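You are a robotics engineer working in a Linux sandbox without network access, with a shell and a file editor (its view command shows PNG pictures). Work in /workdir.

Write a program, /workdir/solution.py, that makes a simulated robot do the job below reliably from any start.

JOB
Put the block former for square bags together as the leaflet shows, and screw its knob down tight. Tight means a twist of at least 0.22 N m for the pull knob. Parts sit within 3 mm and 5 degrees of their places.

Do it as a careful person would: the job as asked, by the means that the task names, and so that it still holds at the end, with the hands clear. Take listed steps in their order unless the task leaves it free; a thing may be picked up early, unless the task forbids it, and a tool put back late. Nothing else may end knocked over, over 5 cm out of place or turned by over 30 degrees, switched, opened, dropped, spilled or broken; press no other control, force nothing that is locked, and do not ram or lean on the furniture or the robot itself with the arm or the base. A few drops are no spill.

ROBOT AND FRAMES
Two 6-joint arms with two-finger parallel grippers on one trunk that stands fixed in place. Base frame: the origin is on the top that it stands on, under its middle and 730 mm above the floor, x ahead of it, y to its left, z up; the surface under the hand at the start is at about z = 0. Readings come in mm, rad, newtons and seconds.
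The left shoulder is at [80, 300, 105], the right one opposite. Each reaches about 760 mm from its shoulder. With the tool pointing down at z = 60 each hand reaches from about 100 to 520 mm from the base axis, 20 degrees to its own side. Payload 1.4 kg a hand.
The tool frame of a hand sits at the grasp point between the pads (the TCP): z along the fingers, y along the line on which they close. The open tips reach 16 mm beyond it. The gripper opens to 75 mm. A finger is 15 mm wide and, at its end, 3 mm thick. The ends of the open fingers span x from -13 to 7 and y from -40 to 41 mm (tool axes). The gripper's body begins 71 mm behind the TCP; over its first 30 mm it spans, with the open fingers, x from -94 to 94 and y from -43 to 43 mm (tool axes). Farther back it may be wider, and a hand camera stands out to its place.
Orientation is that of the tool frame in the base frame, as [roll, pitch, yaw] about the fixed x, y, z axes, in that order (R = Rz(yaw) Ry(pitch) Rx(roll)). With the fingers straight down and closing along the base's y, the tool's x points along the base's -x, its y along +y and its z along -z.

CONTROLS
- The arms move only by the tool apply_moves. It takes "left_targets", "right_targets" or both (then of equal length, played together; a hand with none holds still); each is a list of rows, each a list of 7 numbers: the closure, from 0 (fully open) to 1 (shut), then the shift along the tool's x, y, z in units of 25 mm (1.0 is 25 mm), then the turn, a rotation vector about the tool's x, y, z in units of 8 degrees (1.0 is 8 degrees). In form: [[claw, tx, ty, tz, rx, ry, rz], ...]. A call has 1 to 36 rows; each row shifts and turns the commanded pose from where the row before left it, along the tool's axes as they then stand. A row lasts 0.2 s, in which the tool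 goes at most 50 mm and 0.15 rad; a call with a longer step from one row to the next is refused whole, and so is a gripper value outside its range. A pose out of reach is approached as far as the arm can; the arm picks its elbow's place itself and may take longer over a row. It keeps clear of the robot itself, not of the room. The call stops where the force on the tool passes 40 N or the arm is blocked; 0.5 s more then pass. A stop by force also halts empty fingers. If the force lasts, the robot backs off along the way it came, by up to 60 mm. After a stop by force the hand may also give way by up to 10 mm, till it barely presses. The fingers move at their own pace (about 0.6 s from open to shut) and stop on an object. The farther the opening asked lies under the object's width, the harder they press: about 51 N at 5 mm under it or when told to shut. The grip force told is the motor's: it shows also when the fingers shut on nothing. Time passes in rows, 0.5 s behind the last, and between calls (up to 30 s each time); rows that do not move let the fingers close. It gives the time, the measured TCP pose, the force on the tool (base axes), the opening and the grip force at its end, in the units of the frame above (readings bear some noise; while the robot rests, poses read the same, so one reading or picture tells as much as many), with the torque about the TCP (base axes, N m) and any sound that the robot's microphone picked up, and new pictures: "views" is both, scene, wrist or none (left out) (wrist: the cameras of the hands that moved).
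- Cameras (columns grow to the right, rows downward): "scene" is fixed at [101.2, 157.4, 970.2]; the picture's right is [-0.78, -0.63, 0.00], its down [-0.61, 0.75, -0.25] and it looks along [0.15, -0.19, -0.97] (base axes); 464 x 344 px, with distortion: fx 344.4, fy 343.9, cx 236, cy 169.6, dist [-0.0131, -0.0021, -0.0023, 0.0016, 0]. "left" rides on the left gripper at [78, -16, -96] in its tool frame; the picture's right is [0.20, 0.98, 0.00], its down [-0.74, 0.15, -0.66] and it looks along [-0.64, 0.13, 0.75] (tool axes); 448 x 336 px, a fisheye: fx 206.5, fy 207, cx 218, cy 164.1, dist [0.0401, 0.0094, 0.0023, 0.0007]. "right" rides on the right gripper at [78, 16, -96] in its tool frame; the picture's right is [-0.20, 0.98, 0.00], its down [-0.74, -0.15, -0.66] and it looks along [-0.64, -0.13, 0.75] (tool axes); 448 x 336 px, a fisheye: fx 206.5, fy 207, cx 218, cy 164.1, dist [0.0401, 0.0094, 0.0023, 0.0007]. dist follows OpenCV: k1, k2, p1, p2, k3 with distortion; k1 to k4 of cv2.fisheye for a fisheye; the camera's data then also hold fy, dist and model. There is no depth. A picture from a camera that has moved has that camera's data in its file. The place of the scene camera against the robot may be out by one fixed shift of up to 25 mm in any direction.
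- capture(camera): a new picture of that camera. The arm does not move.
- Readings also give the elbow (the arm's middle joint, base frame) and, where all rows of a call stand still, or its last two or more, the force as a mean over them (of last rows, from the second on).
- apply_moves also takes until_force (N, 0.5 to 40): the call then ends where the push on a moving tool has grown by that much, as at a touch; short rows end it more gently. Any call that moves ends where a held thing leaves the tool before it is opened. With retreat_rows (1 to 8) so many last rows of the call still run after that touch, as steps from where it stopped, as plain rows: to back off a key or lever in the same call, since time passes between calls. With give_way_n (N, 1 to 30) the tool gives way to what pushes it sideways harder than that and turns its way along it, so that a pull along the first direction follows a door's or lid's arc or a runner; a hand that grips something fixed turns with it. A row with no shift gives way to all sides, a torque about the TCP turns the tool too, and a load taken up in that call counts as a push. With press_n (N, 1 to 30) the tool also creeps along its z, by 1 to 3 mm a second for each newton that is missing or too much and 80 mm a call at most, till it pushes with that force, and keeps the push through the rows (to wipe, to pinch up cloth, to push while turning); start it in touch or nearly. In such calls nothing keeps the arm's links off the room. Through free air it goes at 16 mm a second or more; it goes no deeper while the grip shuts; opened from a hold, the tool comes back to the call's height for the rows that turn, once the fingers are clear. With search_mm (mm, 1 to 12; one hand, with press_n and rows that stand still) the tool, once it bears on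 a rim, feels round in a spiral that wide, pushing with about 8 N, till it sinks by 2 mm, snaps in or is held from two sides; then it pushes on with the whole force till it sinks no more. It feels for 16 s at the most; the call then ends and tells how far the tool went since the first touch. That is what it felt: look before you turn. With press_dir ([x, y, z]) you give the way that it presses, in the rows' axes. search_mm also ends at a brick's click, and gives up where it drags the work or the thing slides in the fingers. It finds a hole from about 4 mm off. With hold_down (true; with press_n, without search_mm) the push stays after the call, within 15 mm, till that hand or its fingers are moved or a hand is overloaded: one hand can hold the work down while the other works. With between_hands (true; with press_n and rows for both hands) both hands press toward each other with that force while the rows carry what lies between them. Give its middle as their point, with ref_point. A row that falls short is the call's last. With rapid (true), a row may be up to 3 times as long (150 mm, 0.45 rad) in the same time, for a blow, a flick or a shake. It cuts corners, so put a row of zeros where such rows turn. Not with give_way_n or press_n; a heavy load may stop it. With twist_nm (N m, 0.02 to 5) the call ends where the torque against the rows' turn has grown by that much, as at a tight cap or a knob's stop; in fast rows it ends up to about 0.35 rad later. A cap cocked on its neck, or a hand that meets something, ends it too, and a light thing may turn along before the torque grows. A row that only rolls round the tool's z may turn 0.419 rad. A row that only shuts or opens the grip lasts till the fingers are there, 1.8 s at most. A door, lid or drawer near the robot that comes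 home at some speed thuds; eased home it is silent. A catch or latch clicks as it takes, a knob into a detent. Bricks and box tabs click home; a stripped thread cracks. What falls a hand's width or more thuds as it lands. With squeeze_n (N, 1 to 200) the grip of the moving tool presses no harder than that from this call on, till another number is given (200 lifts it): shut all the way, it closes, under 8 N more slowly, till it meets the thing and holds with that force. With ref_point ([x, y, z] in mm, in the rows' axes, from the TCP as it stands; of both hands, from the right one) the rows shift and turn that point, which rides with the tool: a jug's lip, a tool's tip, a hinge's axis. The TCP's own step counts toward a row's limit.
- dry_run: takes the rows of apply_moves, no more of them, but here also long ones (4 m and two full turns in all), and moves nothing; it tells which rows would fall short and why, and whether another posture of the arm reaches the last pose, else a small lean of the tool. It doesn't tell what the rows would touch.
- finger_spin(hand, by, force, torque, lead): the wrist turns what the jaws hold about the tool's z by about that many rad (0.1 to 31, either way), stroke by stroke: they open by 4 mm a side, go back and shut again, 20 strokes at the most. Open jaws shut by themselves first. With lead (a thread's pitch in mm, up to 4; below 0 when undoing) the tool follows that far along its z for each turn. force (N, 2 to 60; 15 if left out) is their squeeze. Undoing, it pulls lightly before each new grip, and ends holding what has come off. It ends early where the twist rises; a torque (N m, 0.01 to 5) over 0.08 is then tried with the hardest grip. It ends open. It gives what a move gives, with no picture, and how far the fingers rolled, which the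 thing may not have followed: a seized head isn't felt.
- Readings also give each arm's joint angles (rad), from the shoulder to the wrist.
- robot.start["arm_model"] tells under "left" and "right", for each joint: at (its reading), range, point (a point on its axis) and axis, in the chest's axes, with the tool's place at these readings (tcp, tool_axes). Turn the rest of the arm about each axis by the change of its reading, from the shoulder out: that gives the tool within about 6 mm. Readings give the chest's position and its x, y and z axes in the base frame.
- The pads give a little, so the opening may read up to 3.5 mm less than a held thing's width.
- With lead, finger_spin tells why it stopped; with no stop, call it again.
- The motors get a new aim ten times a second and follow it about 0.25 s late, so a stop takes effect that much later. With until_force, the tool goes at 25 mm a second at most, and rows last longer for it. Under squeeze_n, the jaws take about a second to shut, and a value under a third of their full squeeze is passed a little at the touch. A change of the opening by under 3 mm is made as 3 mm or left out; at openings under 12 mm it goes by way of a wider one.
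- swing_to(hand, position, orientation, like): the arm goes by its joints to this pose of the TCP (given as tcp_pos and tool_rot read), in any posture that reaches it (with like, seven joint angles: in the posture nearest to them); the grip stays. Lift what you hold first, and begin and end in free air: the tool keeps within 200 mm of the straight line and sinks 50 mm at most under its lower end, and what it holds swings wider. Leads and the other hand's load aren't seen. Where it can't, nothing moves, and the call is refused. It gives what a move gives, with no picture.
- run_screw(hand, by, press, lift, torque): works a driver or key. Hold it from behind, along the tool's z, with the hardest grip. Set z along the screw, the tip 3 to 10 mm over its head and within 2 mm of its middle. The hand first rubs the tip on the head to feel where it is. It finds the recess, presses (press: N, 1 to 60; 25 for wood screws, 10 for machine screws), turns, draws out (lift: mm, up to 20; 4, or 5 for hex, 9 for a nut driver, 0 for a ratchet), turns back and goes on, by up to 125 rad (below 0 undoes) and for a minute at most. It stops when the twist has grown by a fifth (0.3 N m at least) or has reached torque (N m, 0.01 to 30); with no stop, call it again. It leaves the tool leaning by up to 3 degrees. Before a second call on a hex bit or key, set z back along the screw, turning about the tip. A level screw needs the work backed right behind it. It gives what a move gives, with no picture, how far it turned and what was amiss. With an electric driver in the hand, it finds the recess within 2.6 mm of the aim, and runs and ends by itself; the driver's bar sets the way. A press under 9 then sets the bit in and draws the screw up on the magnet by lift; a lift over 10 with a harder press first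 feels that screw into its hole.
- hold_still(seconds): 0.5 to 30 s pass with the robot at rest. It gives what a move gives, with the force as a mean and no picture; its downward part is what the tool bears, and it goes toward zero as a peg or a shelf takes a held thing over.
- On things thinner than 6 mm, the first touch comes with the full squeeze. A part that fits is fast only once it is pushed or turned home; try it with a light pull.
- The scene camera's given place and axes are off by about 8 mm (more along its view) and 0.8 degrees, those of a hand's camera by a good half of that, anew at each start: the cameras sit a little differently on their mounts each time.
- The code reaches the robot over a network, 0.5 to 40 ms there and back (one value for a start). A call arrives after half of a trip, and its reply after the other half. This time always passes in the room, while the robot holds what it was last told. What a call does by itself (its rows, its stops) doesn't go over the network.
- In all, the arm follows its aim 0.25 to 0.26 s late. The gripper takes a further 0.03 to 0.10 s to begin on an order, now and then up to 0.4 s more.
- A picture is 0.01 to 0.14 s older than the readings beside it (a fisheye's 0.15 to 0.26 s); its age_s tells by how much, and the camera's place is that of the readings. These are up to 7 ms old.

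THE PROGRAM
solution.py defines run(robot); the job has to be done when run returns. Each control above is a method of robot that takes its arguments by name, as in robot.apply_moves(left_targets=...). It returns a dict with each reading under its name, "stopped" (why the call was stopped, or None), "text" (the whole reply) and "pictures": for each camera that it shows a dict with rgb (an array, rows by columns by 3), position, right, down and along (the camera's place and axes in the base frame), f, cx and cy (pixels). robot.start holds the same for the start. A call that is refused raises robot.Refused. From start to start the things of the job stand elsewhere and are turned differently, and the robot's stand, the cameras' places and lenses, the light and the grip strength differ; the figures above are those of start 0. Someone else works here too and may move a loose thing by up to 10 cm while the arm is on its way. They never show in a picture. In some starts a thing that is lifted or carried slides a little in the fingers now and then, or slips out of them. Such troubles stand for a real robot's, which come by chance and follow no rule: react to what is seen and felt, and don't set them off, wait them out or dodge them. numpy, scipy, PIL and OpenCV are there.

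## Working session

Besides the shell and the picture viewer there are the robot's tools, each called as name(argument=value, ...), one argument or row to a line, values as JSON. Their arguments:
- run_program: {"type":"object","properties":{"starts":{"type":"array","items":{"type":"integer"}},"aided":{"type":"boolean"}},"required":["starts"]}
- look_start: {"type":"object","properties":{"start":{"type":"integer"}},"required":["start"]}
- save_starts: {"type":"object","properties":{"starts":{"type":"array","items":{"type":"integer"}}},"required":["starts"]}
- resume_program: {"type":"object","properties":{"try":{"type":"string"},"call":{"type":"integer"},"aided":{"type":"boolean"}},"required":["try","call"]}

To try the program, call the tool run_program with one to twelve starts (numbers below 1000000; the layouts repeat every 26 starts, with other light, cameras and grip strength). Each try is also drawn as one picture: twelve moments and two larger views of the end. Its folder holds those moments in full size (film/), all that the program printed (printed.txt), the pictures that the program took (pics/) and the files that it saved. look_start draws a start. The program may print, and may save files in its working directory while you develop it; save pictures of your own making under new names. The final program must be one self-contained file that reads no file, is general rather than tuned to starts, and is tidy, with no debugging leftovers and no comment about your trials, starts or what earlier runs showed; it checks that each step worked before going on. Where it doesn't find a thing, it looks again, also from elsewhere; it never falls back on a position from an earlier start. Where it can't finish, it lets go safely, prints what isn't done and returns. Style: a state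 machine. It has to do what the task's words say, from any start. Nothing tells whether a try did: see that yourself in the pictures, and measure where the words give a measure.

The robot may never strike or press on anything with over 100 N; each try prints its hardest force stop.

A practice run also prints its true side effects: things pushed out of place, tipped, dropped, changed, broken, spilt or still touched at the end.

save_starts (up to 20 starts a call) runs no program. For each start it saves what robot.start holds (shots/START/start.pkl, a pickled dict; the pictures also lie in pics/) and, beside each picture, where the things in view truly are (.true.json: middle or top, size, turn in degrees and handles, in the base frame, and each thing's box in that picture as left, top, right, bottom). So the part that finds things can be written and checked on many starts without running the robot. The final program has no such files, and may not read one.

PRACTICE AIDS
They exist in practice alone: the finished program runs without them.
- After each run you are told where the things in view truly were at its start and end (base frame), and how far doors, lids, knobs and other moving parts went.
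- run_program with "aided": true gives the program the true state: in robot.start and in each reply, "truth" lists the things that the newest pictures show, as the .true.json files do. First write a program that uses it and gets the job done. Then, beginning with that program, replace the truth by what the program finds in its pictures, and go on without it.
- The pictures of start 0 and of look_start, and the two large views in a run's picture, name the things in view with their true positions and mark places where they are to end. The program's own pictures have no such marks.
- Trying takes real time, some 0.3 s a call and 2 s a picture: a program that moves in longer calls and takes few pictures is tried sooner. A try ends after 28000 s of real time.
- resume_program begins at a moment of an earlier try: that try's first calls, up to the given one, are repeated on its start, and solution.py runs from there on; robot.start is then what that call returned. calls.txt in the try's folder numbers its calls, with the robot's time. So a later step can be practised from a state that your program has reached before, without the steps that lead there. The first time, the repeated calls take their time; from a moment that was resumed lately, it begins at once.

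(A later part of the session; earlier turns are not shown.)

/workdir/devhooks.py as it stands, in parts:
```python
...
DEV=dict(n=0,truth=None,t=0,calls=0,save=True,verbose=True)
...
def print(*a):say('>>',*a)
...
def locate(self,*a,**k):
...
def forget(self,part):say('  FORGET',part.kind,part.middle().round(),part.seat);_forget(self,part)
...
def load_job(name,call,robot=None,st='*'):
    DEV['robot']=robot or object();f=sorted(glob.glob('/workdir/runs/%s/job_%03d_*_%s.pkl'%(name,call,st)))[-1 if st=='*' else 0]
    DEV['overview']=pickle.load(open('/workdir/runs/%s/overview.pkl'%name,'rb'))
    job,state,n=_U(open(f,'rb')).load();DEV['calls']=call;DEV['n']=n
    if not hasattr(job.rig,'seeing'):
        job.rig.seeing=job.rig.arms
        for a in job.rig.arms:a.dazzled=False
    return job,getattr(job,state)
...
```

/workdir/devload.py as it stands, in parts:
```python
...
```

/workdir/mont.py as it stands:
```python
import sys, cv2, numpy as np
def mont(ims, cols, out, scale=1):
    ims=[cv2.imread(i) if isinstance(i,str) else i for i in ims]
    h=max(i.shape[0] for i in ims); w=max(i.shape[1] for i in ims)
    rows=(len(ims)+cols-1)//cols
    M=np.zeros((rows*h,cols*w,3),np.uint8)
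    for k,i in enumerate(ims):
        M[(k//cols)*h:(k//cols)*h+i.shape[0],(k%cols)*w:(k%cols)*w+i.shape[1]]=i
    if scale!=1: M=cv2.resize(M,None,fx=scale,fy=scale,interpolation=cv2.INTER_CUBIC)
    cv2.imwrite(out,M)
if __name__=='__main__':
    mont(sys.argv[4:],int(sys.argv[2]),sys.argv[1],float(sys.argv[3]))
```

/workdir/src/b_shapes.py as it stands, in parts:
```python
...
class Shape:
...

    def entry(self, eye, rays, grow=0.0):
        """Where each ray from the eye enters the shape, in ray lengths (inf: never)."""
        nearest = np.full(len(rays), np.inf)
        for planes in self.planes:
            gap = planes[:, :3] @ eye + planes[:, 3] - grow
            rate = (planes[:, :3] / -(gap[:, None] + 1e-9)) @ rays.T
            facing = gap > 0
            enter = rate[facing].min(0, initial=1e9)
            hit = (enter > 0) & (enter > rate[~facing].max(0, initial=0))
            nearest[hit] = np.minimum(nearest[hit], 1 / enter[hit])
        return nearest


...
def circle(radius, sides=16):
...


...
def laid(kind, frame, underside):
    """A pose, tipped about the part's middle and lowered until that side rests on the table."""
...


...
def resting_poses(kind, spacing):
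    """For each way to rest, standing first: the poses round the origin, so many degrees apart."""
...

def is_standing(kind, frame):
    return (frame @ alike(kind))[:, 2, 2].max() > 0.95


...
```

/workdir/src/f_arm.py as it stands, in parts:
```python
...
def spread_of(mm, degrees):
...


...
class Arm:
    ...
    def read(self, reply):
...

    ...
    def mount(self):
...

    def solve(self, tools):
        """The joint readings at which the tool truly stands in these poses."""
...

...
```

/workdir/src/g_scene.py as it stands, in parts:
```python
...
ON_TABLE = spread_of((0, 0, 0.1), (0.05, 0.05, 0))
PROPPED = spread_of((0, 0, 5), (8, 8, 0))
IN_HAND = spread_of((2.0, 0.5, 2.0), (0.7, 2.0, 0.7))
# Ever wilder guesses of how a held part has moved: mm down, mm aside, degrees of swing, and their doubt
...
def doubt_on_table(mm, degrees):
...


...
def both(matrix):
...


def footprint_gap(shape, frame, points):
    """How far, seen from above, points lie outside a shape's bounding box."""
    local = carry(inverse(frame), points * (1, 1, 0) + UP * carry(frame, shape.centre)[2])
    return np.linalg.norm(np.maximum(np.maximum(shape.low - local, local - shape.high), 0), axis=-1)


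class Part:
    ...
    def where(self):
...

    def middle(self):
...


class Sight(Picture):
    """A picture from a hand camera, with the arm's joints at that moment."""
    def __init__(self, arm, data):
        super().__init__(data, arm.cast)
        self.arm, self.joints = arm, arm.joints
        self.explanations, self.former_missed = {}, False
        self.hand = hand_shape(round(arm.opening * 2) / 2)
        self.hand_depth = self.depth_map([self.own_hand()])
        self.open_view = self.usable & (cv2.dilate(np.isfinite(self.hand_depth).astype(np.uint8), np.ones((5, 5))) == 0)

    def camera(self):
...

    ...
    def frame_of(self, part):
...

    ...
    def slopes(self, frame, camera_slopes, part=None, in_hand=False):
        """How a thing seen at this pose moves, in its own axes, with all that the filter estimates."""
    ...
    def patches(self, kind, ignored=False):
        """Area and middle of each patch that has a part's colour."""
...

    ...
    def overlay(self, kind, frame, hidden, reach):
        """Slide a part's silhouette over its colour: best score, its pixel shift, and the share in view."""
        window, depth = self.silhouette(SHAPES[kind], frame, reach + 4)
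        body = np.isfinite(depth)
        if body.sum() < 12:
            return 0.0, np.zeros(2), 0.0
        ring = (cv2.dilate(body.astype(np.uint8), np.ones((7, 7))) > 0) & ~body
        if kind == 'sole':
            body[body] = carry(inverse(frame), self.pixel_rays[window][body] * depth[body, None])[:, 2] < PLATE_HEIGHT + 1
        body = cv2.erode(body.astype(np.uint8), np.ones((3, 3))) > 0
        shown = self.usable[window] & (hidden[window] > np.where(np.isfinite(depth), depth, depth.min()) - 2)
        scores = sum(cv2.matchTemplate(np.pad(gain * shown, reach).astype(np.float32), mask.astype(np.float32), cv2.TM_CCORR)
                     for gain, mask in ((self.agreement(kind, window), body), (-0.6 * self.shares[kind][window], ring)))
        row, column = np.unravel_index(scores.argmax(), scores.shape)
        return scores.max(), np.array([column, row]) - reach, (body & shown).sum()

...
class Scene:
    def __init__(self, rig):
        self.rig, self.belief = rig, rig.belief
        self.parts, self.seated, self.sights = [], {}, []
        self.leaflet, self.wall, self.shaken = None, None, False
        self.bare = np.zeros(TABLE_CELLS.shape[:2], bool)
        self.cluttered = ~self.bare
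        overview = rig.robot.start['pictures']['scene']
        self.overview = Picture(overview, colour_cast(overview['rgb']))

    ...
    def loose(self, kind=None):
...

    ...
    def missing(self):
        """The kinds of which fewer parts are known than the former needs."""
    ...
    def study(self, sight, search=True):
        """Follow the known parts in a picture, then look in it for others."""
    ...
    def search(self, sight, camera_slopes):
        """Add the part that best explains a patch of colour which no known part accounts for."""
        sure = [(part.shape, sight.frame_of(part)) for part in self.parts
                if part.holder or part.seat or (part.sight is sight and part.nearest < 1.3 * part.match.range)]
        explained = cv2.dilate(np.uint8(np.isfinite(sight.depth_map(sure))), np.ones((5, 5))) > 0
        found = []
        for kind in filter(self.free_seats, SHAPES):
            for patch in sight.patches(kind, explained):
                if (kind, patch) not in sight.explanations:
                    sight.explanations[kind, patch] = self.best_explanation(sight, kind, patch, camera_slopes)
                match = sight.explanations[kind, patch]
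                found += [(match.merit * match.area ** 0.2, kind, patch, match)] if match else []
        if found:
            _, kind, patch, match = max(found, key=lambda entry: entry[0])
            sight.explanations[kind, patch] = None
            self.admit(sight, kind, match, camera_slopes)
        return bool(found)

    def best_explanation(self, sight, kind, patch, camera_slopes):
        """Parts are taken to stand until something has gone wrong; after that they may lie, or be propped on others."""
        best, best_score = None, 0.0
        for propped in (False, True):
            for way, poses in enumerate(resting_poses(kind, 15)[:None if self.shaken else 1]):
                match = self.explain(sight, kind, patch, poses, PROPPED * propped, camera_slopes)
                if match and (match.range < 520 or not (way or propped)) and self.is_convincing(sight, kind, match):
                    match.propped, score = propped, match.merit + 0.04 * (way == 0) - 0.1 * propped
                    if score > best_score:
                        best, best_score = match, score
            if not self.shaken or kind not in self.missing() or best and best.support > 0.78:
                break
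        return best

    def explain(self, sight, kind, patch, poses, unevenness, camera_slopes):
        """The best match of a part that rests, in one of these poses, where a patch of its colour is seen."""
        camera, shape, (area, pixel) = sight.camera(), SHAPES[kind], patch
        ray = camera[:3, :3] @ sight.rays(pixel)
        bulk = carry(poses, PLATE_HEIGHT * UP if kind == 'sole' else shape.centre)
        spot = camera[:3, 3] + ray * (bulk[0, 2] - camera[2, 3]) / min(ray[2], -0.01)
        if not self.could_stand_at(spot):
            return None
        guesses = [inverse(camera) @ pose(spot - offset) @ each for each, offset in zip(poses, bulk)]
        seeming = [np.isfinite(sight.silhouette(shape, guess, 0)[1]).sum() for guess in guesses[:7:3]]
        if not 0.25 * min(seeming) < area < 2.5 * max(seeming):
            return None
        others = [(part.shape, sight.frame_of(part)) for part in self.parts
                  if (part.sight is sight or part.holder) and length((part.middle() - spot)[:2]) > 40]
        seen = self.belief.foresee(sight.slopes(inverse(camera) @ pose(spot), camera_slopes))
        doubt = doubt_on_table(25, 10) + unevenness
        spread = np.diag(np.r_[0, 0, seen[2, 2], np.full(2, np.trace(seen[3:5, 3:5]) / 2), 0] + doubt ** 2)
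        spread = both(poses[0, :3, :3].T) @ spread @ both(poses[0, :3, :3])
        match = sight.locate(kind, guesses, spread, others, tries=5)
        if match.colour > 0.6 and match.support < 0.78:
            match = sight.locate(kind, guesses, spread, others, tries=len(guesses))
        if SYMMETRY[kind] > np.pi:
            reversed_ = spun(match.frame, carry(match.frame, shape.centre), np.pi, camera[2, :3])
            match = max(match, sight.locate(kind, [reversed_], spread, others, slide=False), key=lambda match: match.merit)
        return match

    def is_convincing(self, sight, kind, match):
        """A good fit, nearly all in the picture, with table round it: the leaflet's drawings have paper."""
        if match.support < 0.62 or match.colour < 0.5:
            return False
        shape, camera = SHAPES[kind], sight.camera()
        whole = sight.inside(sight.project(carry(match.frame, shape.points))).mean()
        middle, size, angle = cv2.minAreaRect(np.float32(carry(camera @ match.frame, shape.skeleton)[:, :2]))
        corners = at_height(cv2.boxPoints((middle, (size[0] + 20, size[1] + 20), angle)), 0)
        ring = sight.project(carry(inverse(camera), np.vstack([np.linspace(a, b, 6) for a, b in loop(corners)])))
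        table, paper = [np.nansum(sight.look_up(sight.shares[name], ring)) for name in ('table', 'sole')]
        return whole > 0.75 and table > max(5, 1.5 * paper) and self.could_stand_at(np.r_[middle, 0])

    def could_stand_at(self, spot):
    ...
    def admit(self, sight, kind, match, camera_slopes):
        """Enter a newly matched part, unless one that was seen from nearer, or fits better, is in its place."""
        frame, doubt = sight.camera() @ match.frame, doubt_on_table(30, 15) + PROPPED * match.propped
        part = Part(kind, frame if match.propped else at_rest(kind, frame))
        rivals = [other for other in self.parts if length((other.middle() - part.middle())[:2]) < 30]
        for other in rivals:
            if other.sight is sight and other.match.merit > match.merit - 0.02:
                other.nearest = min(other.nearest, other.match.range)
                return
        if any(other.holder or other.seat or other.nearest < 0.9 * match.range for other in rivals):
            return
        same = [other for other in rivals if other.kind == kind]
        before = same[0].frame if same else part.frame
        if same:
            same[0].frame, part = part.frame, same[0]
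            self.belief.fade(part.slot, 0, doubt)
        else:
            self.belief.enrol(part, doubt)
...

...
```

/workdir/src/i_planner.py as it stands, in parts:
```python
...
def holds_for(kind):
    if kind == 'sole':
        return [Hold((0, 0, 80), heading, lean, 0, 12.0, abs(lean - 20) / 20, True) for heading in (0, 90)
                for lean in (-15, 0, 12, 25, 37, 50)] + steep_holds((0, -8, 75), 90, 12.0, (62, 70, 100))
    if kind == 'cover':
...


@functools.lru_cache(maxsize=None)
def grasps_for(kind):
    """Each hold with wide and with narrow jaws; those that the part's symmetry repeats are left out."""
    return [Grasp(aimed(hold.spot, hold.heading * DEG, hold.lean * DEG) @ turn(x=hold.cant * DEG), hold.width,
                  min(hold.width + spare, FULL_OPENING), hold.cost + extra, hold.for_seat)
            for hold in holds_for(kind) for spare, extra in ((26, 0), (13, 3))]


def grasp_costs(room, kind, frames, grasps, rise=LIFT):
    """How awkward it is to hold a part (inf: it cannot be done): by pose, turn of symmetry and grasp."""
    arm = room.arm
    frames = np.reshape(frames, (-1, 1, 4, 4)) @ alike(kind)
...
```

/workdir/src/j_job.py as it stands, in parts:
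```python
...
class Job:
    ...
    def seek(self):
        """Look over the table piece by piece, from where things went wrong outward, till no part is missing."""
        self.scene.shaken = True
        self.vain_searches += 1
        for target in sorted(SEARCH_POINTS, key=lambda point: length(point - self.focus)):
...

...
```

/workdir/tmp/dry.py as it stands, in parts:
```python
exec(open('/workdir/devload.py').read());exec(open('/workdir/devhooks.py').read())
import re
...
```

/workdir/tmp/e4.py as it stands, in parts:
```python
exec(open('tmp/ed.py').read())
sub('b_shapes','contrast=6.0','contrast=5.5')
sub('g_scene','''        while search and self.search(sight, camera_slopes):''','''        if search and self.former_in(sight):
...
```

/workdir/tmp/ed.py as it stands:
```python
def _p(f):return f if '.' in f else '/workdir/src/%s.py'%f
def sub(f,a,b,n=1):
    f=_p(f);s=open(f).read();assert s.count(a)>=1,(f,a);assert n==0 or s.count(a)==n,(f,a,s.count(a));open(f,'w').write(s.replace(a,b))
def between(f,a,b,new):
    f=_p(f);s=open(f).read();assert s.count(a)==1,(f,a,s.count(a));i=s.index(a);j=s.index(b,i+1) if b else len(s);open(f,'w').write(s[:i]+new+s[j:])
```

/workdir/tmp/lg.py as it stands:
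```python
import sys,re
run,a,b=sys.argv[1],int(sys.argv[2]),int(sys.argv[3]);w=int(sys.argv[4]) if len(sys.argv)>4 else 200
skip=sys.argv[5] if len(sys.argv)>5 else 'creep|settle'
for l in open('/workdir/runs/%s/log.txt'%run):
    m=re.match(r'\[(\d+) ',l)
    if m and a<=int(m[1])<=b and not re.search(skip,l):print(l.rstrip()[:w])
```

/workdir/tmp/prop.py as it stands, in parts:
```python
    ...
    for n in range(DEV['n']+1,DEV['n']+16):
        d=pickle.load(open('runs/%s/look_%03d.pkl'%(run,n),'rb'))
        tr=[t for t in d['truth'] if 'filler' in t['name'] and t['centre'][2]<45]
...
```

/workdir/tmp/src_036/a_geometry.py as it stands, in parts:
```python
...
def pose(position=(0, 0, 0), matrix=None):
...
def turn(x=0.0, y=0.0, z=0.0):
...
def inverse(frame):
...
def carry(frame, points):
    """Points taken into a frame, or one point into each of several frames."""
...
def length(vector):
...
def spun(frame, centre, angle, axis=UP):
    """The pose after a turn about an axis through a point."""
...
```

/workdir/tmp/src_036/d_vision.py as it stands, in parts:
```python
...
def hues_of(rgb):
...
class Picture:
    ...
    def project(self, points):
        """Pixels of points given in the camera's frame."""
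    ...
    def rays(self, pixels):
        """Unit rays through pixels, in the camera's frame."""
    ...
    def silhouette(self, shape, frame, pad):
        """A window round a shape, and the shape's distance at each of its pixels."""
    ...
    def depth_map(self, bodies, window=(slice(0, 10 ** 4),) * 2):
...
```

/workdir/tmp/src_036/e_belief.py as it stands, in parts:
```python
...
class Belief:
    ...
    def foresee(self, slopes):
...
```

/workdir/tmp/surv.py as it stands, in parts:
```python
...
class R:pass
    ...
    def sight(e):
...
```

```bash
cd /workdir && cat tmp/sm.py | head -30; python3 tmp/sm.py 041 | cut -c1-230 | awk '!(/cannot be taken/ && c[$0~/cannot/]++>3)' | head -90
```

```text
import sys,re,glob
for run in sorted(sum([glob.glob('/workdir/runs/%s*'%a) for a in sys.argv[1:]],[])):
    out=[];n=0;miss=0;tight=0
    for l in open(run+'/log.txt'):
        l=l.rstrip();m=re.match(r'\[(\d+) t\d+\] +(.*)',l)
        if not m:out.append(l[:150]);continue
        c,t=m[1],m[2]
        if t.startswith('>> the') and 'takes' in t:
            w=t.split();out.append('%s:%s%s%s'%(c,w[2][0],w[6][:3].upper(),'' if 'seat' in t else '~'))
        elif t.startswith('>>'):out.append('\n   %s %s'%(c,t[3:130].replace('the commanded pose is now the measured one','')))
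        elif t.startswith('REPLY') and 'torque grew' not in t and 'held thing left' not in t:out.append('\n   %s %s'%(c,t[:140]))
        elif t.startswith(('REACH','CRASH')):out.append('\n   %s %s'%(c,t[:300]))
        elif t=='STATE try_again':out.append('miss')
        elif t=='STATE tighten':out.append('T')
        elif t=='STATE wind':n+=1
        elif t.startswith(('STATE seek','STATE reach_knob','STATE put_away','STATE abandon')):out.append(t[6:])
        elif t.startswith('real'):out.append('(%s, %d strokes)'%(t,n))
    print('==',run.split('/')[-1],' '.join(out))
== 041_start126 39:rSOL 63:lCOR 115:rFIL 
   131 REPLY apply_moves None ['heard: thud'] 
   131 INJECTED drop of filler at [251.  48. 184.] 
   131 bring: dropped 
   133 the filler has slipped out of the hand 138:lFIL 186:rGUS~ 211:lFIL~ 
   227 INJECTED drop of filler at [356.  58.  94.] 
   227 set_down: dropped 
   229 the filler has slipped out of the hand 234:lFIL~ 258:lFIL 302:rGUS 344:lGUS 398:rCOV 433:rKNO T 
   614 The former is put together, and its knob is tight with 0.44 N m. (real 1747 s cpu 148, 17 strokes)
== 041_start127 39:rSOL 
   54 REPLY apply_moves None ['heard: thud'] 
   54 INJECTED drop of sole at [403. -18. 224.] 
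   54 set_down: dropped 
   56 the sole has slipped out of the hand seek seek seek 
   178 a sole is nowhere to be found 
   179 Not done: the sole is not in place; the core is not in place; the first filler is not in place; the second filler is not in pla (real 1113 s cpu 240, 0 strokes)
== 041_start128 39:lSOL 63:rCOR 
   79 REPLY apply_moves None ['heard: thud'] 
   79 INJECTED drop of core at [401. -40. 209.] 
   79 bring: dropped 
   81 the core has slipped out of the hand 88:rCOR~ 
   103 INJECTED drop of core at [446. -48.  75.] 
   103 set_down: dropped 
   105 the core has slipped out of the hand 115:lFIL~ 139:lSOL 163:lCOR~ 187:lCOR 239:rFIL 
   255 REPLY apply_moves None ['heard: thud'] 
   255 INJECTED drop of filler at [ 344. -151.  223.] 
   255 bring: dropped 
   257 the filler has slipped out of the hand 262:lFIL 307:rFIL~ 333:rFIL 381:rGUS 
   396 REPLY apply_moves None ['heard: thud'] 
   396 INJECTED drop of gusset at [ 460. -156.  231.] 
   396 bring: dropped 
   398 the gusset has slipped out of the hand 403:rGUS miss 473:rGUS~ 497:rGUS 544:rCOV 581:rKNO T 
   745 The former is put together, and its knob is tight with 0.43 N m. (real 2070 s cpu 216, 13 strokes)
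== 041_start129 33:lCOV~ 58:lSOL 82:lCOR~ 
   97 INJECTED drop of core at [477.  20. 166.] 
   97 set_down: dropped 
   99 the core has slipped out of the hand 104:lCOR~ 
   119 REPLY apply_moves None ['heard: thud'] 
   119 INJECTED drop of core at [467. 120. 206.] 
   119 set_down: dropped 
   121 the core has slipped out of the hand 129:lFIL~ 
   145 REPLY apply_moves None ['heard: thud, thud'] 
   145 INJECTED drop of filler at [289. 209. 250.] 
   145 set_down: dropped 
   147 the filler has slipped out of the hand 154:lCOR~ 178:lCOR 
   193 REPLY apply_moves None ['heard: thud, thud'] 
   193 INJECTED drop of core at [362.  77. 189.] 
   193 bring: dropped 
   195 the core has slipped out of the hand seek 211:lCOR~ 236:lCOR 279:lFIL 326:lFIL~ 
   344 REACH ["left hand out of reach, approached as far as the arm can: row 2 (row 2: the arm would meet the robot's body; short by 5.0 mm and 0.017 rad)"] 
   344 set_down: the left arm stopped: out of reach put_away 358:rFIL~ 383:lFIL 429:rGUS~ 454:lGUS 508:lGUS~ 533:lGUS 578:lCOV 617:lKNO~ 642:lKNO T 
   795 The former is put together, and its knob is tight with 0.46 N m. (real 2222 s cpu 264, 13 strokes)
== 041_start130 37:lSOL 
   52 INJECTED drop of sole at [176.  23.  96.] 
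   52 set_down: dropped put_away 
   56 set_down: the left arm stopped: stopped in row 24 (left hand): the held thing left the tool; the commanded pose is now the meas 
   58 the sole has slipped out of the hand seek 97:lSOL~ 
   100 approach: the sole is not seen where it should be 
   109 the left hand shoves the sole into the open 134:lSOL~ 
   137 approach: the sole is not seen where it should be seek 154:lSOL~ 
   157 approach: the sole is not seen where it should be seek 172:lSOL~ 
   175 approach: the sole is not seen where it should be seek seek seek 
   293 a sole is nowhere to be found 
   294 Not done: the sole is not in place; the core is not in place; the first filler is not in place; the second filler is not in pla (real 1788 s cpu 522, 0 strokes)
== 041_start131 39:lSOL 63:lCOR 
   78 INJECTED drop of core at [337.  86. 124.] 
   78 bring: dropped 
   80 the core has slipped out of the hand 87:lCOR~ 
   102 INJECTED drop of core at [240. 112.  94.] 
   102 set_down: dropped 
   104 the core has slipped out of the hand 112:lCOR~ 
   128 INJECTED drop of core at [251.  69. 105.] 
   128 set_down: dropped 
   130 the core has slipped out of the hand 136:lCOR~ 
   152 set_down: the left arm stopped: stopped in row 5 (left hand): the held thing left the tool; the commanded pose is now the measu 
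   154 the core has slipped out of the hand 159:lCOR~ 183:rCOR miss miss 277:rFIL 
   292 INJECTED drop of filler at [ 370. -271.  153.] 
   292 bring: dropped 
   294 the filler has slipped out of the hand 299:lFIL 
   346 the second filler does not sit right 346:lFIL 370:rFIL~ 
   386 set_down: the right arm stopped: stopped in row 5 (right hand): the held thing left the tool; the commanded pose is now the mea 
   388 the filler has slipped out of the hand 399:rFIL~ 423:lFIL 475:rGUS miss 540:rGUS~ 564:lGUS 614:lCOV 654:lKNO T 
   816 The former is put together, and its knob is tight with 0.44 N m. (real 2280 s cpu 245, 14 strokes)
== 041_start132 39:lSOL 63:lCOR 113:lFIL 
   128 INJECTED drop of filler at [275.  82. 231.] 
   128 bring: dropped 
   130 the filler has slipped out of the hand 135:lFIL 
   150 REPLY apply_moves None ['heard: thud'] 
   150 INJECTED drop of filler at [346.  28. 187.] 
   150 bring: dropped 
```

```bash
cd /workdir && sed -i "s/elif t.startswith('REPLY') and /elif t.startswith('REPLY') and 'thud' not in t and /; s/        elif t.startswith('>>'):out/        elif 'INJECTED' in t:out.append('DROP')\n        elif ': dropped' in t or 'has slipped out' in t:pass\n        elif 'held thing left' in t and t.startswith('>>'):out.append('SLIP')\n        elif t.startswith('>>'):out/" tmp/sm.py && python3 tmp/sm.py 041_start13{2,3,4,5,6,7} | cut -c1-330 | uniq -f1 | head -40; for s in 127 130 137; do python3 - <<E
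import pickle,glob
for f in sorted(glob.glob('runs/041_start$s/look_*.pkl'))[::-1]:
    t=[t for t in pickle.load(open(f,'rb'))['truth'] if 'sole' in t['name']]
    if t:print(f,{k:t[0][k] for k in('centre','yaw','tilt')});break
E
done
```

```text
== 041_start132 39:lSOL 63:lCOR 113:lFIL DROP 135:lFIL DROP 160:lFIL~ 185:lFIL 237:lFIL~ DROP 266:rFIL~ DROP 294:lFIL~ 298:lFIL~ 322:rFIL 372:lGUS 415:rGUS miss 492:rCOV 533:lKNO T 
   690 The former is put together, and its knob is tight with 0.45 N m. (real 1967 s cpu 190, 13 strokes)
== 041_start133 39:lSOL DROP 64:rSOL 88:lCOR 132:lFIL DROP 154:rFIL miss 224:lFIL~ 228:lFIL~ 253:rFIL DROP 280:rFIL~ 306:lFIL miss miss miss miss 423:rGUS DROP 449:lGUS~ 473:lGUS miss 543:rGUS~ 568:lGUS 615:rCOV 654:lKNO T 
   813 The former is put together, and its knob is tight with 0.45 N m. (real 2245 s cpu 235, 13 strokes)
== 041_start134 37:lKNO~ DROP 62:rSOL DROP 90:rSOL 114:rCOR~ 
   120 grasp: the core is no longer seen 125:rCOR~ 149:lCOR DROP 172:lGUS~ 175:lGUS~ 199:rCOR~ 224:rCOR~ 248:rCOR 296:rFIL 346:rFIL 389:lGUS DROP 414:rGUS 460:rGUS 506:rCOV 542:rKNO~ 
   544 REACH ["right hand out of reach, approached as far as the arm can: row 33 (row 33: the arm would meet the robot's body; short by 4.0 mm and 0.122 rad)"] 
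   544 approach: the right arm stopped: out of reach 552:lKNO~ 577:rKNO~ 
   602 release: the knob is not seen where it was put 607:lKNO T 
   777 The former is put together, and its knob is tight with 0.50 N m. (real 2150 s cpu 232, 17 strokes)
== 041_start135 37:lGUS~ 62:lSOL 86:lCOR 129:lFIL DROP 151:lFIL 195:lFIL 237:rGUS DROP 260:rGUS DROP 289:lGUS~ 
   292 approach: the gusset is not seen where it should be 297:lGUS~ 300:lGUS~ seek 305:lGUS~ 
   319 grasp: the gusset is not seen in the hand put_away 332:lGUS~ 336:lGUS DROP 359:rGUS~ 
   367 grasp: the hand met something on its way to the gusset 372:lGUS~ 397:lGUS~ 421:lGUS 464:lGUS~ 488:lGUS miss 555:lCOV 591:lKNO T 
   744 The former is put together, and its knob is tight with 0.45 N m. (real 2278 s cpu 303, 14 strokes)
== 041_start136 39:rCOV~ 63:lSOL DROP 89:rSOL DROP 117:lSOL 142:lCOR 189:lFIL 231:rFIL DROP 256:rFIL~ DROP 281:rFIL~ 306:rFIL seek 354:rGUS miss 410:lGUS 459:rCOV 495:rKNO T 
   652 The former is put together, and its knob is tight with 0.46 N m. (real 1917 s cpu 198, 13 strokes)
== 041_start137 39:rSOL DROP seek 72:lSOL 96:lCOR 139:lFIL DROP 163:lFIL 213:lFIL~ 237:lFIL DROP seek seek seek 
   376 a filler is nowhere to be found 
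   377 Not done: the second filler is not in place; the first gusset is not in place; the second gusset is not in place; the cover is  (real 1504 s cpu 311, 0 strokes)
runs/041_start127/look_064.pkl {'centre': [513.0, 27.0, 17.0], 'yaw': 126.0, 'tilt': 98}
runs/041_start130/look_103.pkl {'centre': [515.0, 18.0, 23.0], 'yaw': -84.0, 'tilt': 92}
runs/041_start137/look_015.pkl {'centre': [466.0, -26.0, 88.0], 'yaw': -80.0, 'tilt': 1}
```

```bash
cd /workdir && cat > tmp/where.py <<'E'
# pictures in which a named thing is nearest: python3 tmp/where.py RUN name from count
exec(open('/workdir/devload.py').read())
run,name,n0,cnt=sys.argv[1],sys.argv[2],int(sys.argv[3]),int(sys.argv[4]);o=[]
for f in sorted(glob.glob('runs/%s/look_*.pkl'%run)):
    n=int(f[-7:-4])
    if n<n0:continue
    d=pickle.load(open(f,'rb'));p=None
    for t in d['truth'] or []:
        if name in t['name'] and (len(sys.argv)<6 or abs(t['tilt'])>20):
            q=carry(inverse(d['camera']),np.array(t['centre']))
            if q[2]/length(q)>.75 and q[1]/length(q)<.1:o.append((length(q),n,t['centre'],t['tilt']))
o=sorted(o)[:cnt];print([(round(a),n,c,t) for a,n,c,t in o],file=sys.stderr);print(' '.join('runs/%s/dbg_%03d.jpg'%(run,n) for _,n,_,_ in o))
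E
python3 mont.py tmp/m.png 4 0.4 $(python3 tmp/where.py 041_start127 sole 15 4 t) $(python3 tmp/where.py 041_start130 sole 16 4 t); python3 tmp/lg.py 041_start137 237 275 150 'creep|settle' | head -20; tail -4 runs/041_start137/log.txt | cut -c1-200
```

```text
[237 t462] look 53 l fil= s0.91 c0.88 u0, fil s0.88 c0.93 u1
[237 t462]   MISFIT ccor[0.6, 0.3, 0.7] ffil[0.5, 0.2, 1.3] | TRUE
[237 t462] STATE plan
[237 t462] >> the left hand takes the filler to its seat
[237 t462] STATE approach
[240 t473] look 54 l fil= s0.73 c0.95 u4, cor= s0.95 c0.89 u0, sol= s0.70 c0.31 u2, fil s0.81 c0.97 u4
[240 t473] STATE grasp
[243 t479] look 55 l fil= s0.75 c0.96 u8, fil s0.83 c0.97 u3
[251 t489] look 56 l fil* s0.76 c0.95 u1, fil= s0.87 c0.95 u2
[251 t489] STATE bring
[252 t492] >> INJECTED drop of filler at [331.  65. 194.]
[252 t492] >> bring: dropped
[252 t492] STATE recover
[254 t494] >> the filler has slipped out of the hand
[257 t498] STATE review
[259 t501]   FORGET filler [329.  65.  50.] None
[259 t501] look 57 l cor= s0.87 c0.93 u2, sol= s0.89 c0.93 u1, fil= s0.76 c0.82 u1
[261 t505] look 58 l fil= s0.66 c0.87 u4, cor= s0.92 c0.93 u3, sol= s0.76 c0.86 u4
[264 t517] look 59 r fil= s0.84 c0.92 u4, cor= s0.92 c0.89 u1, sol= s0.84 c0.52 u1
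[267 t536] look 60 l cor= s0.74 c0.83 u1, sol= s0.69 c0.79 u1, fil= s0.86 c0.75 u2
[376 t1024] >> a filler is nowhere to be found
[376 t1024] STATE finish
[377 t1028] >> Not done: the second filler is not in place; the first gusset is not in place; the second gusset is not in place; the cover is not in place; the knob is not in place; the knob is not sc
[377 t1028] real 1504 s cpu 311[(241, 20, [513.0, 27.0, 17.0], 98), (310, 50, [513.0, 27.0, 17.0], 98), (312, 17, [513.0, 27.0, 17.0], 98), (329, 19, [513.0, 27.0, 17.0], 98)]
[(296, 97, [515.0, 18.0, 23.0], 92), (306, 67, [515.0, 18.0, 23.0], 92), (315, 18, [515.0, 18.0, 23.0], 92), (320, 19, [515.0, 18.0, 23.0], 92)]
```

View /workdir/tmp/m.png

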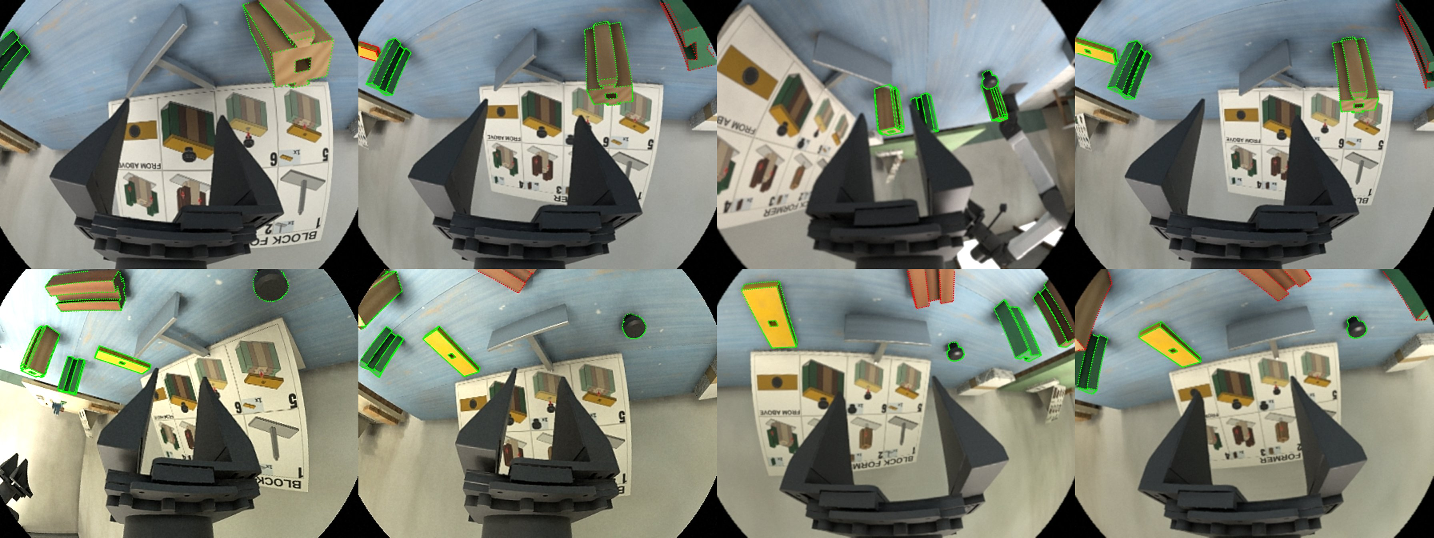

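```bash
cd /workdir && cat > tmp/x.py <<'E'
exec(open('/workdir/devload.py').read())
rows=[]
for run,n in(('041_start127',20),('041_start127',17),('041_start130',18),('041_start130',97)):
    d=pickle.load(open('runs/%s/look_%03d.pkl'%(run,n),'rb'));p=Picture(d['pic'],d['cast']);h=hues_of(d['pic']['rgb'])-d['cast']
    g=lambda a:np.repeat(np.uint8(np.clip(a,0,1)*255)[...,None],3,2)
    rows.append(np.hstack([x[:170,60:390] for x in(d['pic']['rgb'][...,::-1],g(p.shares['sole']),g((h[...,1]-h[...,0])/0.35),g((h[...,2]-4)/1.2))]))
cv2.imwrite('tmp/m.png',np.vstack(rows))
E
python3 tmp/x.py; python3 mont.py tmp/m2.png 4 0.4 runs/041_start137/dbg_0{57,58,59,60}.jpg; python3 -c "
import cv2,numpy as np
a,b=cv2.imread('tmp/m.png'),cv2.imread('tmp/m2.png');b=cv2.resize(b,(a.shape[1],b.shape[0]*a.shape[1]//b.shape[1]));cv2.imwrite('tmp/m.png',np.vstack([a,b]))"; ls runs/041_start137/film | head -20
```

```text
00_0s.png
01_42s.png
02_66s.png
03_103s.png
04_164s.png
05_244s.png
06_308s.png
07_433s.png
08_620s.png
09_822s.png
10_919s.png
11_1028s.png
```

View /workdir/tmp/m.png

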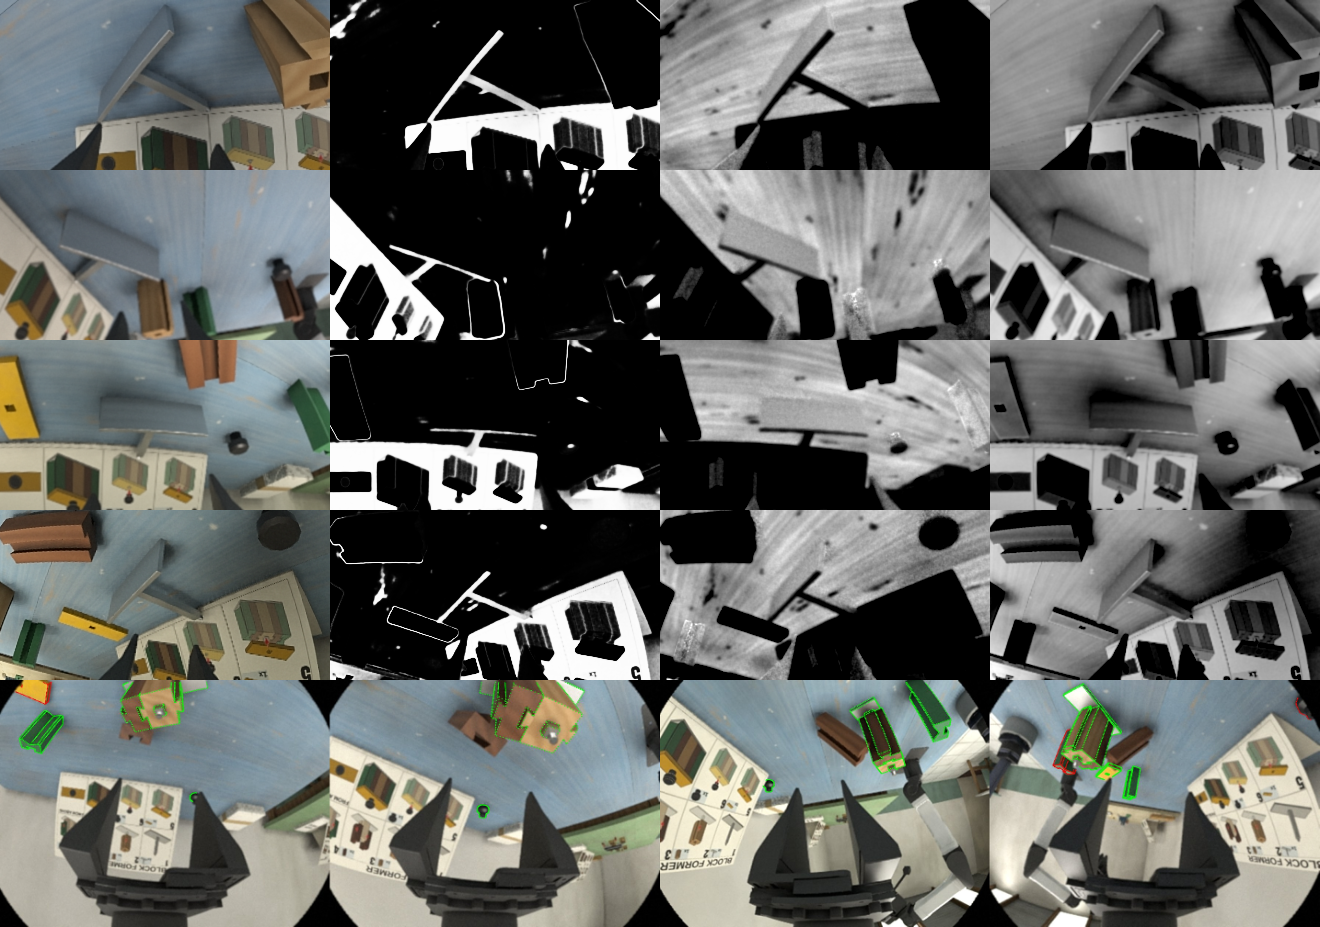

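```bash
cd /workdir && python3 - <<'E'
exec(open('tmp/ed.py').read())
sub('b_shapes','''def is_standing(kind, frame):''','''@functools.lru_cache(maxsize=None)
def propped_poses(kind):
    """Poses round the origin in which a part may be propped on something; blocks and cover at any slant."""
    undersides = UNDERSIDES[kind] if kind in ('sole', 'knob') else [
        (x, y, -np.cos(slant)) for slant in np.arange(0, 91, 15) * DEG
        for x, y in circle(np.sin(slant), max(1, round(24 * np.sin(slant))))]
    frames = [laid(kind, pose(-SHAPES[kind].centre), underside) for underside in undersides]
    return np.array([turn(z=yaw * DEG) @ frame for frame in frames for yaw in range(0, 360, 15)])


def is_standing(kind, frame):''')
sub('b_shapes','''    def entry(self, eye''','''    def distance(self, points):
        """Roughly how far points lie outside the shape."""
        return np.min([(points @ planes[:, :3].T + planes[:, 3]).max(1) for planes in self.planes], 0)

    def entry(self, eye''')
sub('g_scene',"PROPPED = spread_of((0, 0, 5), (8, 8, 0))\n","")
sub('g_scene',"""        if kind == 'sole':
            body[body] = carry(inverse(frame), self.pixel_rays[window][body] * depth[body, None])[:, 2] < PLATE_HEIGHT + 1
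""","""        if kind == 'sole':  # only its upward faces are grey; the others mirror the table
            above = self.pixel_rays[window][body] * depth[body, None] + self.up
            body[body] = SHAPES[kind].distance(carry(inverse(frame), above)) > 0.5
""")
sub('g_scene',"""        self.explanations, self.former_missed = {}, False
""","""        self.explanations, self.former_missed, self.up = {}, False, self.camera()[2, :3]
""")
sub('g_scene',"self.leaflet, self.wall, self.shaken = None, None, False","self.leaflet, self.wall, self.shaken, self.puzzled = None, None, False, False")
sub('j_job',"""        self.scene.shaken = True
        self.vain_searches += 1""","""        self.scene.shaken = self.scene.puzzled = True
        self.vain_searches += 1""")
sub('g_scene',"""        found = []
        for kind in filter(self.free_seats, SHAPES):
            for patch in sight.patches(kind, explained):
""","""        paper = self.shaken and widened(sight.depth_map([(LEAFLET, inverse(sight.camera()) @ self.leaflet)]), 9)
        found = []
        for kind in filter(self.free_seats, SHAPES):
            for patch in sight.patches(kind, explained | paper * (kind == 'sole')):
""")
sub('g_scene',"explained = cv2.dilate(np.uint8(np.isfinite(sight.depth_map(sure))), np.ones((5, 5))) > 0","explained = widened(sight.depth_map(sure), 5)")
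sub('g_scene',"self.usable & (cv2.dilate(np.isfinite(self.hand_depth).astype(np.uint8), np.ones((5, 5))) == 0)","self.usable & ~widened(self.hand_depth, 5)")
sub('g_scene',"ring = (cv2.dilate(body.astype(np.uint8), np.ones((7, 7))) > 0) & ~body","ring = widened(depth, 7) & ~body")
sub('g_scene',"""def footprint_gap(""",'''def widened(depth, size):
    """The pixels at which a depth map shows something, and those round them."""
    return cv2.dilate(np.uint8(np.isfinite(depth)), np.ones((size, size))) > 0


def footprint_gap(''')
between('g_scene',"    def best_explanation(","    def is_convincing(",'''    def best_explanation(self, sight, kind, patch, camera_slopes):
        """Parts are taken to stand; once something has gone wrong they may lie, or at last be propped on others."""
        ways = resting_poses(kind, 15)[:None if self.shaken else 1]
        matches = [self.explain(sight, kind, patch, poses, camera_slopes) for poses in ways]
        near = matches[:1] + [match for match in matches[1:] if match and match.range < 520]
        best = max(filter(None, near), key=lambda match: match.merit + 0.04 * (match is matches[0]), default=None)
        if self.puzzled and kind in self.missing() and not (best and best.support > 0.78):
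            match = self.explain(sight, kind, patch, propped_poses(kind), camera_slopes, propped=True)
            if match and match.support > 0.72 and not (best and best.merit > match.merit - 0.1):
                return match
        return best

    def explain(self, sight, kind, patch, poses, camera_slopes, propped=False):
        """A convincing match of a part that rests, in one of these poses, where a patch of its colour is seen."""
        camera, shape, (area, pixel) = sight.camera(), SHAPES[kind], patch
        ray = camera[:3, :3] @ sight.rays(pixel)
        bulk = carry(poses, PLATE_HEIGHT * UP if kind == 'sole' else shape.centre)
        ranges = (bulk[:, 2] - camera[2, 3]) / min(ray[2], -0.01)
        spot = camera[:3, 3] + ray * ranges[0]
        if not self.could_stand_at(spot) or propped and ranges[0] > 400:
            return None
        guesses = [inverse(camera) @ pose(camera[:3, 3] + ray * distance - offset) @ each
                   for each, offset, distance in zip(poses, bulk, ranges)]
        seeming = [np.isfinite(sight.silhouette(shape, guess, 0)[1]).sum() for guess in guesses[:7:3]]
        if not (0.08 if kind == 'sole' and self.shaken else 0.25) * min(seeming) < area < 2.5 * max(seeming):
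            return None
        others = [(part.shape, sight.frame_of(part)) for part in self.parts
                  if (part.sight is sight or part.holder) and length((part.middle() - spot)[:2]) > 40]
        seen = self.belief.foresee(sight.slopes(inverse(camera) @ pose(spot), camera_slopes))
        spread = np.diag(np.r_[0, 0, seen[2, 2], np.full(2, np.trace(seen[3:5, 3:5]) / 2), 0] + doubt_on_table(25, 10) ** 2)
        spread = np.diag(ANY_POSE ** 2) if propped else both(poses[0, :3, :3].T) @ spread @ both(poses[0, :3, :3])
        match = sight.locate(kind, guesses, spread, others, tries=5)
        if match.colour > 0.6 and match.support < 0.78 or propped:
            match = sight.locate(kind, guesses, spread, others, tries=40)
        if SYMMETRY[kind] > np.pi:
            reversed_ = spun(match.frame, carry(match.frame, shape.centre), np.pi, sight.up)
            match = max(match, sight.locate(kind, [reversed_], spread, others, slide=False), key=lambda match: match.merit)
        match.propped = propped
        return match if self.is_convincing(sight, kind, match) else None

''')
sub('g_scene',"""        match = sight.locate(kind, guesses, spread, others, tries=5)
        if match.colour > 0.6 and match.support < 0.78 or propped:
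            match = sight.locate(kind, guesses, spread, others, tries=40)
""","""        match = sight.locate(kind, guesses, spread, others, tries=60 if propped else 5)
        if match.colour > 0.6 and match.support < 0.78 and not propped:
            match = sight.locate(kind, guesses, spread, others, tries=len(guesses))
""")
sub('g_scene',"""        frame, doubt = sight.camera() @ match.frame, doubt_on_table(30, 15) + PROPPED * match.propped
""","""        frame, doubt = sight.camera() @ match.frame, ANY_POSE if match.propped else doubt_on_table(30, 15)
""")
sub('g_scene',"IN_HAND = spread_of(","ANY_POSE = spread_of(15, 10)\nIN_HAND = spread_of(")
sub('devhooks.py',"    if not hasattr(job.rig,'seeing'):","    job.scene.__dict__.setdefault('puzzled',False)\n    if not hasattr(job.rig,'seeing'):")
E
cat > tmp/prop.py <<'E'
exec(open('/workdir/devload.py').read());exec(open('/workdir/devhooks.py').read())
def say(*a):pass
P=builtins.print
cases={'a':('036_start122',336,'filler'),'b':('036_start123',203,'filler'),'c':('041_start137',267,'filler'),'d':('041_start127',None,'sole'),'e':('041_start130',None,'sole')}
for run,c,kind in [cases[k] for k in sys.argv[1]]:
    if c is None:c=int(sorted(glob.glob('runs/%s/job_*_review.pkl'%run))[0].split('job_')[1][:3])
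    job,st=load_job(run,c);sc=job.scene;sc.shaken=sc.puzzled=True;n0=DEV['n'];P(run,c,n0)
    for p in sc.loose(kind):
        if kind=='sole':sc.forget(p)
    base=list(sc.parts);fr=[p.frame for p in base];sp=sc.belief.spread.copy();ow=list(sc.belief.owners);er=[a.errors.copy() for a in job.rig.arms]
    for n in range(n0+1,n0+int(sys.argv[2])):
        d=pickle.load(open('runs/%s/look_%03d.pkl'%(run,n),'rb'))
        tr=[t for t in d['truth'] if kind in t['name'] and abs(t['tilt'])>15]
        if not tr:continue
        sc.parts=list(base);sc.belief.spread=sp.copy();sc.belief.owners=list(ow)
        for p,f in zip(base,fr):p.frame=f;p.trust=3
        for a,e in zip(job.rig.arms,er):a.errors=e.copy()
        arm=min(job.rig.arms,key=lambda a:np.abs(a.mount()-d['mount']).sum());arm.opening=d['opening']
        arm.joints=arm.solve(d['camera']@inverse(arm.mount()));s=Sight(arm,d['pic']);t0=time.time();sc.study(s)
        o=['%s s%.2f c%.2f r%.0f %s up%s'%(p.match.propped,p.match.support,p.match.colour,p.match.range,(p.middle()-tr[0]['centre']).round(),p.frame[2,:3].round(2)) for p in sc.loose(kind) if p not in base]
        q=carry(inverse(d['camera']),np.array(tr[0]['centre']))
        P(' ',n,tr[0]['tilt'],'range %.0f px %s'%(length(q),s.project(q).round()),o,'%.1fs'%(time.time()-t0))
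E
(OMP_NUM_THREADS=1 python3 tmp/prop.py abc 8 > tmp/o1.txt 2>&1 &  OMP_NUM_THREADS=1 python3 tmp/prop.py de 11 > tmp/o2.txt 2>&1; wait); cat tmp/o1.txt tmp/o2.txt
```

```text
036_start122 336 75
  76 102 range 338 px [273. 121.] ['True s0.78 c0.90 r339 [-4.  6.  0.] up[-0.97  0.08  0.21]'] 19.4s
  77 102 range 208 px [275.  50.] ['True s0.86 c0.84 r205 [-5.  3.  1.] up[-0.97  0.08  0.21]'] 21.4s
  78 102 range 518 px [255. 173.] [] 9.8s
  79 102 range 500 px [194. 145.] [] 1.9s
  80 102 range 409 px [339. 154.] ['True s0.89 c0.83 r410 [-4.  6. -0.] up[-0.98  0.08  0.2 ]'] 20.3s
  81 102 range 442 px [124. 117.] [] 2.4s
  82 102 range 438 px [122. 188.] [] 2.2s
036_start123 203 45
  46 90 range 274 px [336. 114.] ['True s0.83 c0.91 r270 [-2. -1.  0.] up[ 0.97  0.25 -0.  ]'] 21.5s
  47 90 range 440 px [230. 129.] [] 3.2s
  48 90 range 249 px [ 250. -196.] [] 2.2s
  49 90 range 349 px [123.  90.] ['True s0.86 c0.93 r343 [-2. -2. -1.] up[ 0.96 -0.27 -0.  ]'] 20.7s
  50 90 range 591 px [337. 131.] [] 1.2s
  51 90 range 247 px [146.  58.] ['True s0.90 c0.91 r241 [-3. -1.  0.] up[0.97 0.25 0.  ]'] 19.9s
  52 90 range 377 px [18. 49.] [] 17.6s
041_start137 267 60
041_start127 59 15
  16 98 range 414 px [227. 119.] [] 5.8s
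  17 98 range 312 px [158.  98.] [] 6.1s
  18 98 range 359 px [278.  82.] [] 6.7s
  19 98 range 329 px [266.  98.] [] 2.7s
  20 98 range 241 px [237.  87.] [] 10.1s
  21 98 range 461 px [204. 159.] [] 1.8s
  22 98 range 513 px [284. 135.] [] 5.2s
  23 98 range 558 px [289. 170.] [] 2.6s
  24 98 range 466 px [160. 123.] [] 4.8s
  25 98 range 515 px [121. 114.] [] 3.1s
041_start130 61 14
  15 92 range 293 px [253. 102.] [] 26.4s
  16 92 range 392 px [202.  97.] [] 8.3s
  17 92 range 365 px [188.  89.] [] 5.8s
  18 92 range 315 px [204.  96.] [] 5.2s
  19 92 range 320 px [245.  93.] [] 7.0s
  20 92 range 472 px [202. 142.] [] 3.6s
  21 92 range 472 px [158. 129.] [] 3.5s
  22 92 range 530 px [160. 169.] [] 6.7s
  23 92 range 508 px [283. 132.] [] 6.5s
  24 92 range 552 px [286. 170.] [] 6.3s
```

```bash
cd /workdir && python3 - <<'E'
exec(open('tmp/ed.py').read())
sub('tmp/prop.py',"        if not tr:continue\n","        if not tr:tr=[dict(centre=np.array([320,30,40.]),tilt=0)]\n")
sub('tmp/prop.py',"'041_start137',267","'041_start137',257")
sub('tmp/prop.py',"cases={","""if len(sys.argv)>3:
    _ic=Scene.is_convincing;_ex=Scene.explain
    def ic(self,s,k,m):
        r=_ic(self,s,k,m)
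        if k==kind:P('        conv',r,'s%.2f c%.2f'%(m.support,m.colour),carry(s.camera()@m.frame,SHAPES[k].centre).round(),(s.camera()@m.frame)[2,:3].round(2))
        return r
    def ex(self,s,k,patch,*a,**kw):
        if k==kind and length(np.array(patch[1])-s.project(carry(inverse(s.camera()),np.array(tr[0]['centre']))))<45:P('     patch',int(patch[0]),np.array(patch[1]),kw);Scene.is_convincing=ic
        else:Scene.is_convincing=_ic
        return _ex(self,s,k,patch,*a,**kw)
    Scene.explain=ex
cases={""")
E
(OMP_NUM_THREADS=1 python3 tmp/prop.py c 8 > tmp/o1.txt 2>&1 &  OMP_NUM_THREADS=1 python3 tmp/prop.py d 6 v > tmp/o2.txt 2>&1; wait); cat tmp/o1.txt; cat tmp/o2.txt | head -40
```

```text
041_start137 257 56
  57 0 range 310 px [180.  71.] [] 1.2s
  58 0 range 223 px [181.  59.] [] 1.4s
  59 0 range 278 px [236.  69.] [] 4.6s
  60 0 range 332 px [197.  91.] [] 6.1s
  61 0 range 318 px [240. 112.] [] 6.7s
  62 0 range 398 px [108. 123.] [] 3.8s
  63 0 range 243 px [81. 20.] [] 4.6s
041_start127 59 15
     patch 98 [220. 115.] {}
     patch 98 [220. 115.] {}
        conv False s0.63 c-0.13 [516.  17.  15.] [ 0.   -0.98 -0.17]
     patch 98 [220. 115.] {'propped': True}
  16 98 range 414 px [227. 119.] [] 6.0s
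     patch 298 [151.  91.] {}
        conv False s0.22 c0.35 [592. 120.  63.] [-0. -0.  1.]
     patch 298 [151.  91.] {}
        conv False s0.28 c0.10 [555. -42.  15.] [ 0.   -0.98 -0.17]
     patch 298 [151.  91.] {'propped': True}
        conv False s0.40 c0.22 [534. -44.  53.] [-0.08 -1.    0.03]
  17 98 range 312 px [158.  98.] [] 5.9s
     patch 237 [252.  85.] {}
        conv False s0.30 c0.45 [582. -26.  63.] [0. 0. 1.]
     patch 237 [252.  85.] {}
        conv False s0.56 c-0.01 [515.  13.  15.] [-0.   -0.98 -0.17]
     patch 237 [252.  85.] {'propped': True}
        conv False s0.52 c0.06 [552. -10.  93.] [0.08 0.35 0.93]
  18 98 range 359 px [278.  82.] [] 6.5s
     patch 76 [248.  96.] {}
     patch 76 [248.  96.] {}
     patch 76 [248.  96.] {'propped': True}
  19 98 range 329 px [266.  98.] [] 3.2s
     patch 993 [208.  75.] {}
        conv False s0.18 c0.03 [552.   5.  62.] [ 0. -0.  1.]
     patch 993 [208.  75.] {}
        conv False s0.21 c0.05 [519.  18.  15.] [-0.   -0.98 -0.17]
     patch 993 [208.  75.] {'propped': True}
        conv False s0.40 c0.59 [524.  16.   7.] [ 0.08 -0.98 -0.16]
  20 98 range 241 px [237.  87.] [] 10.3s
```

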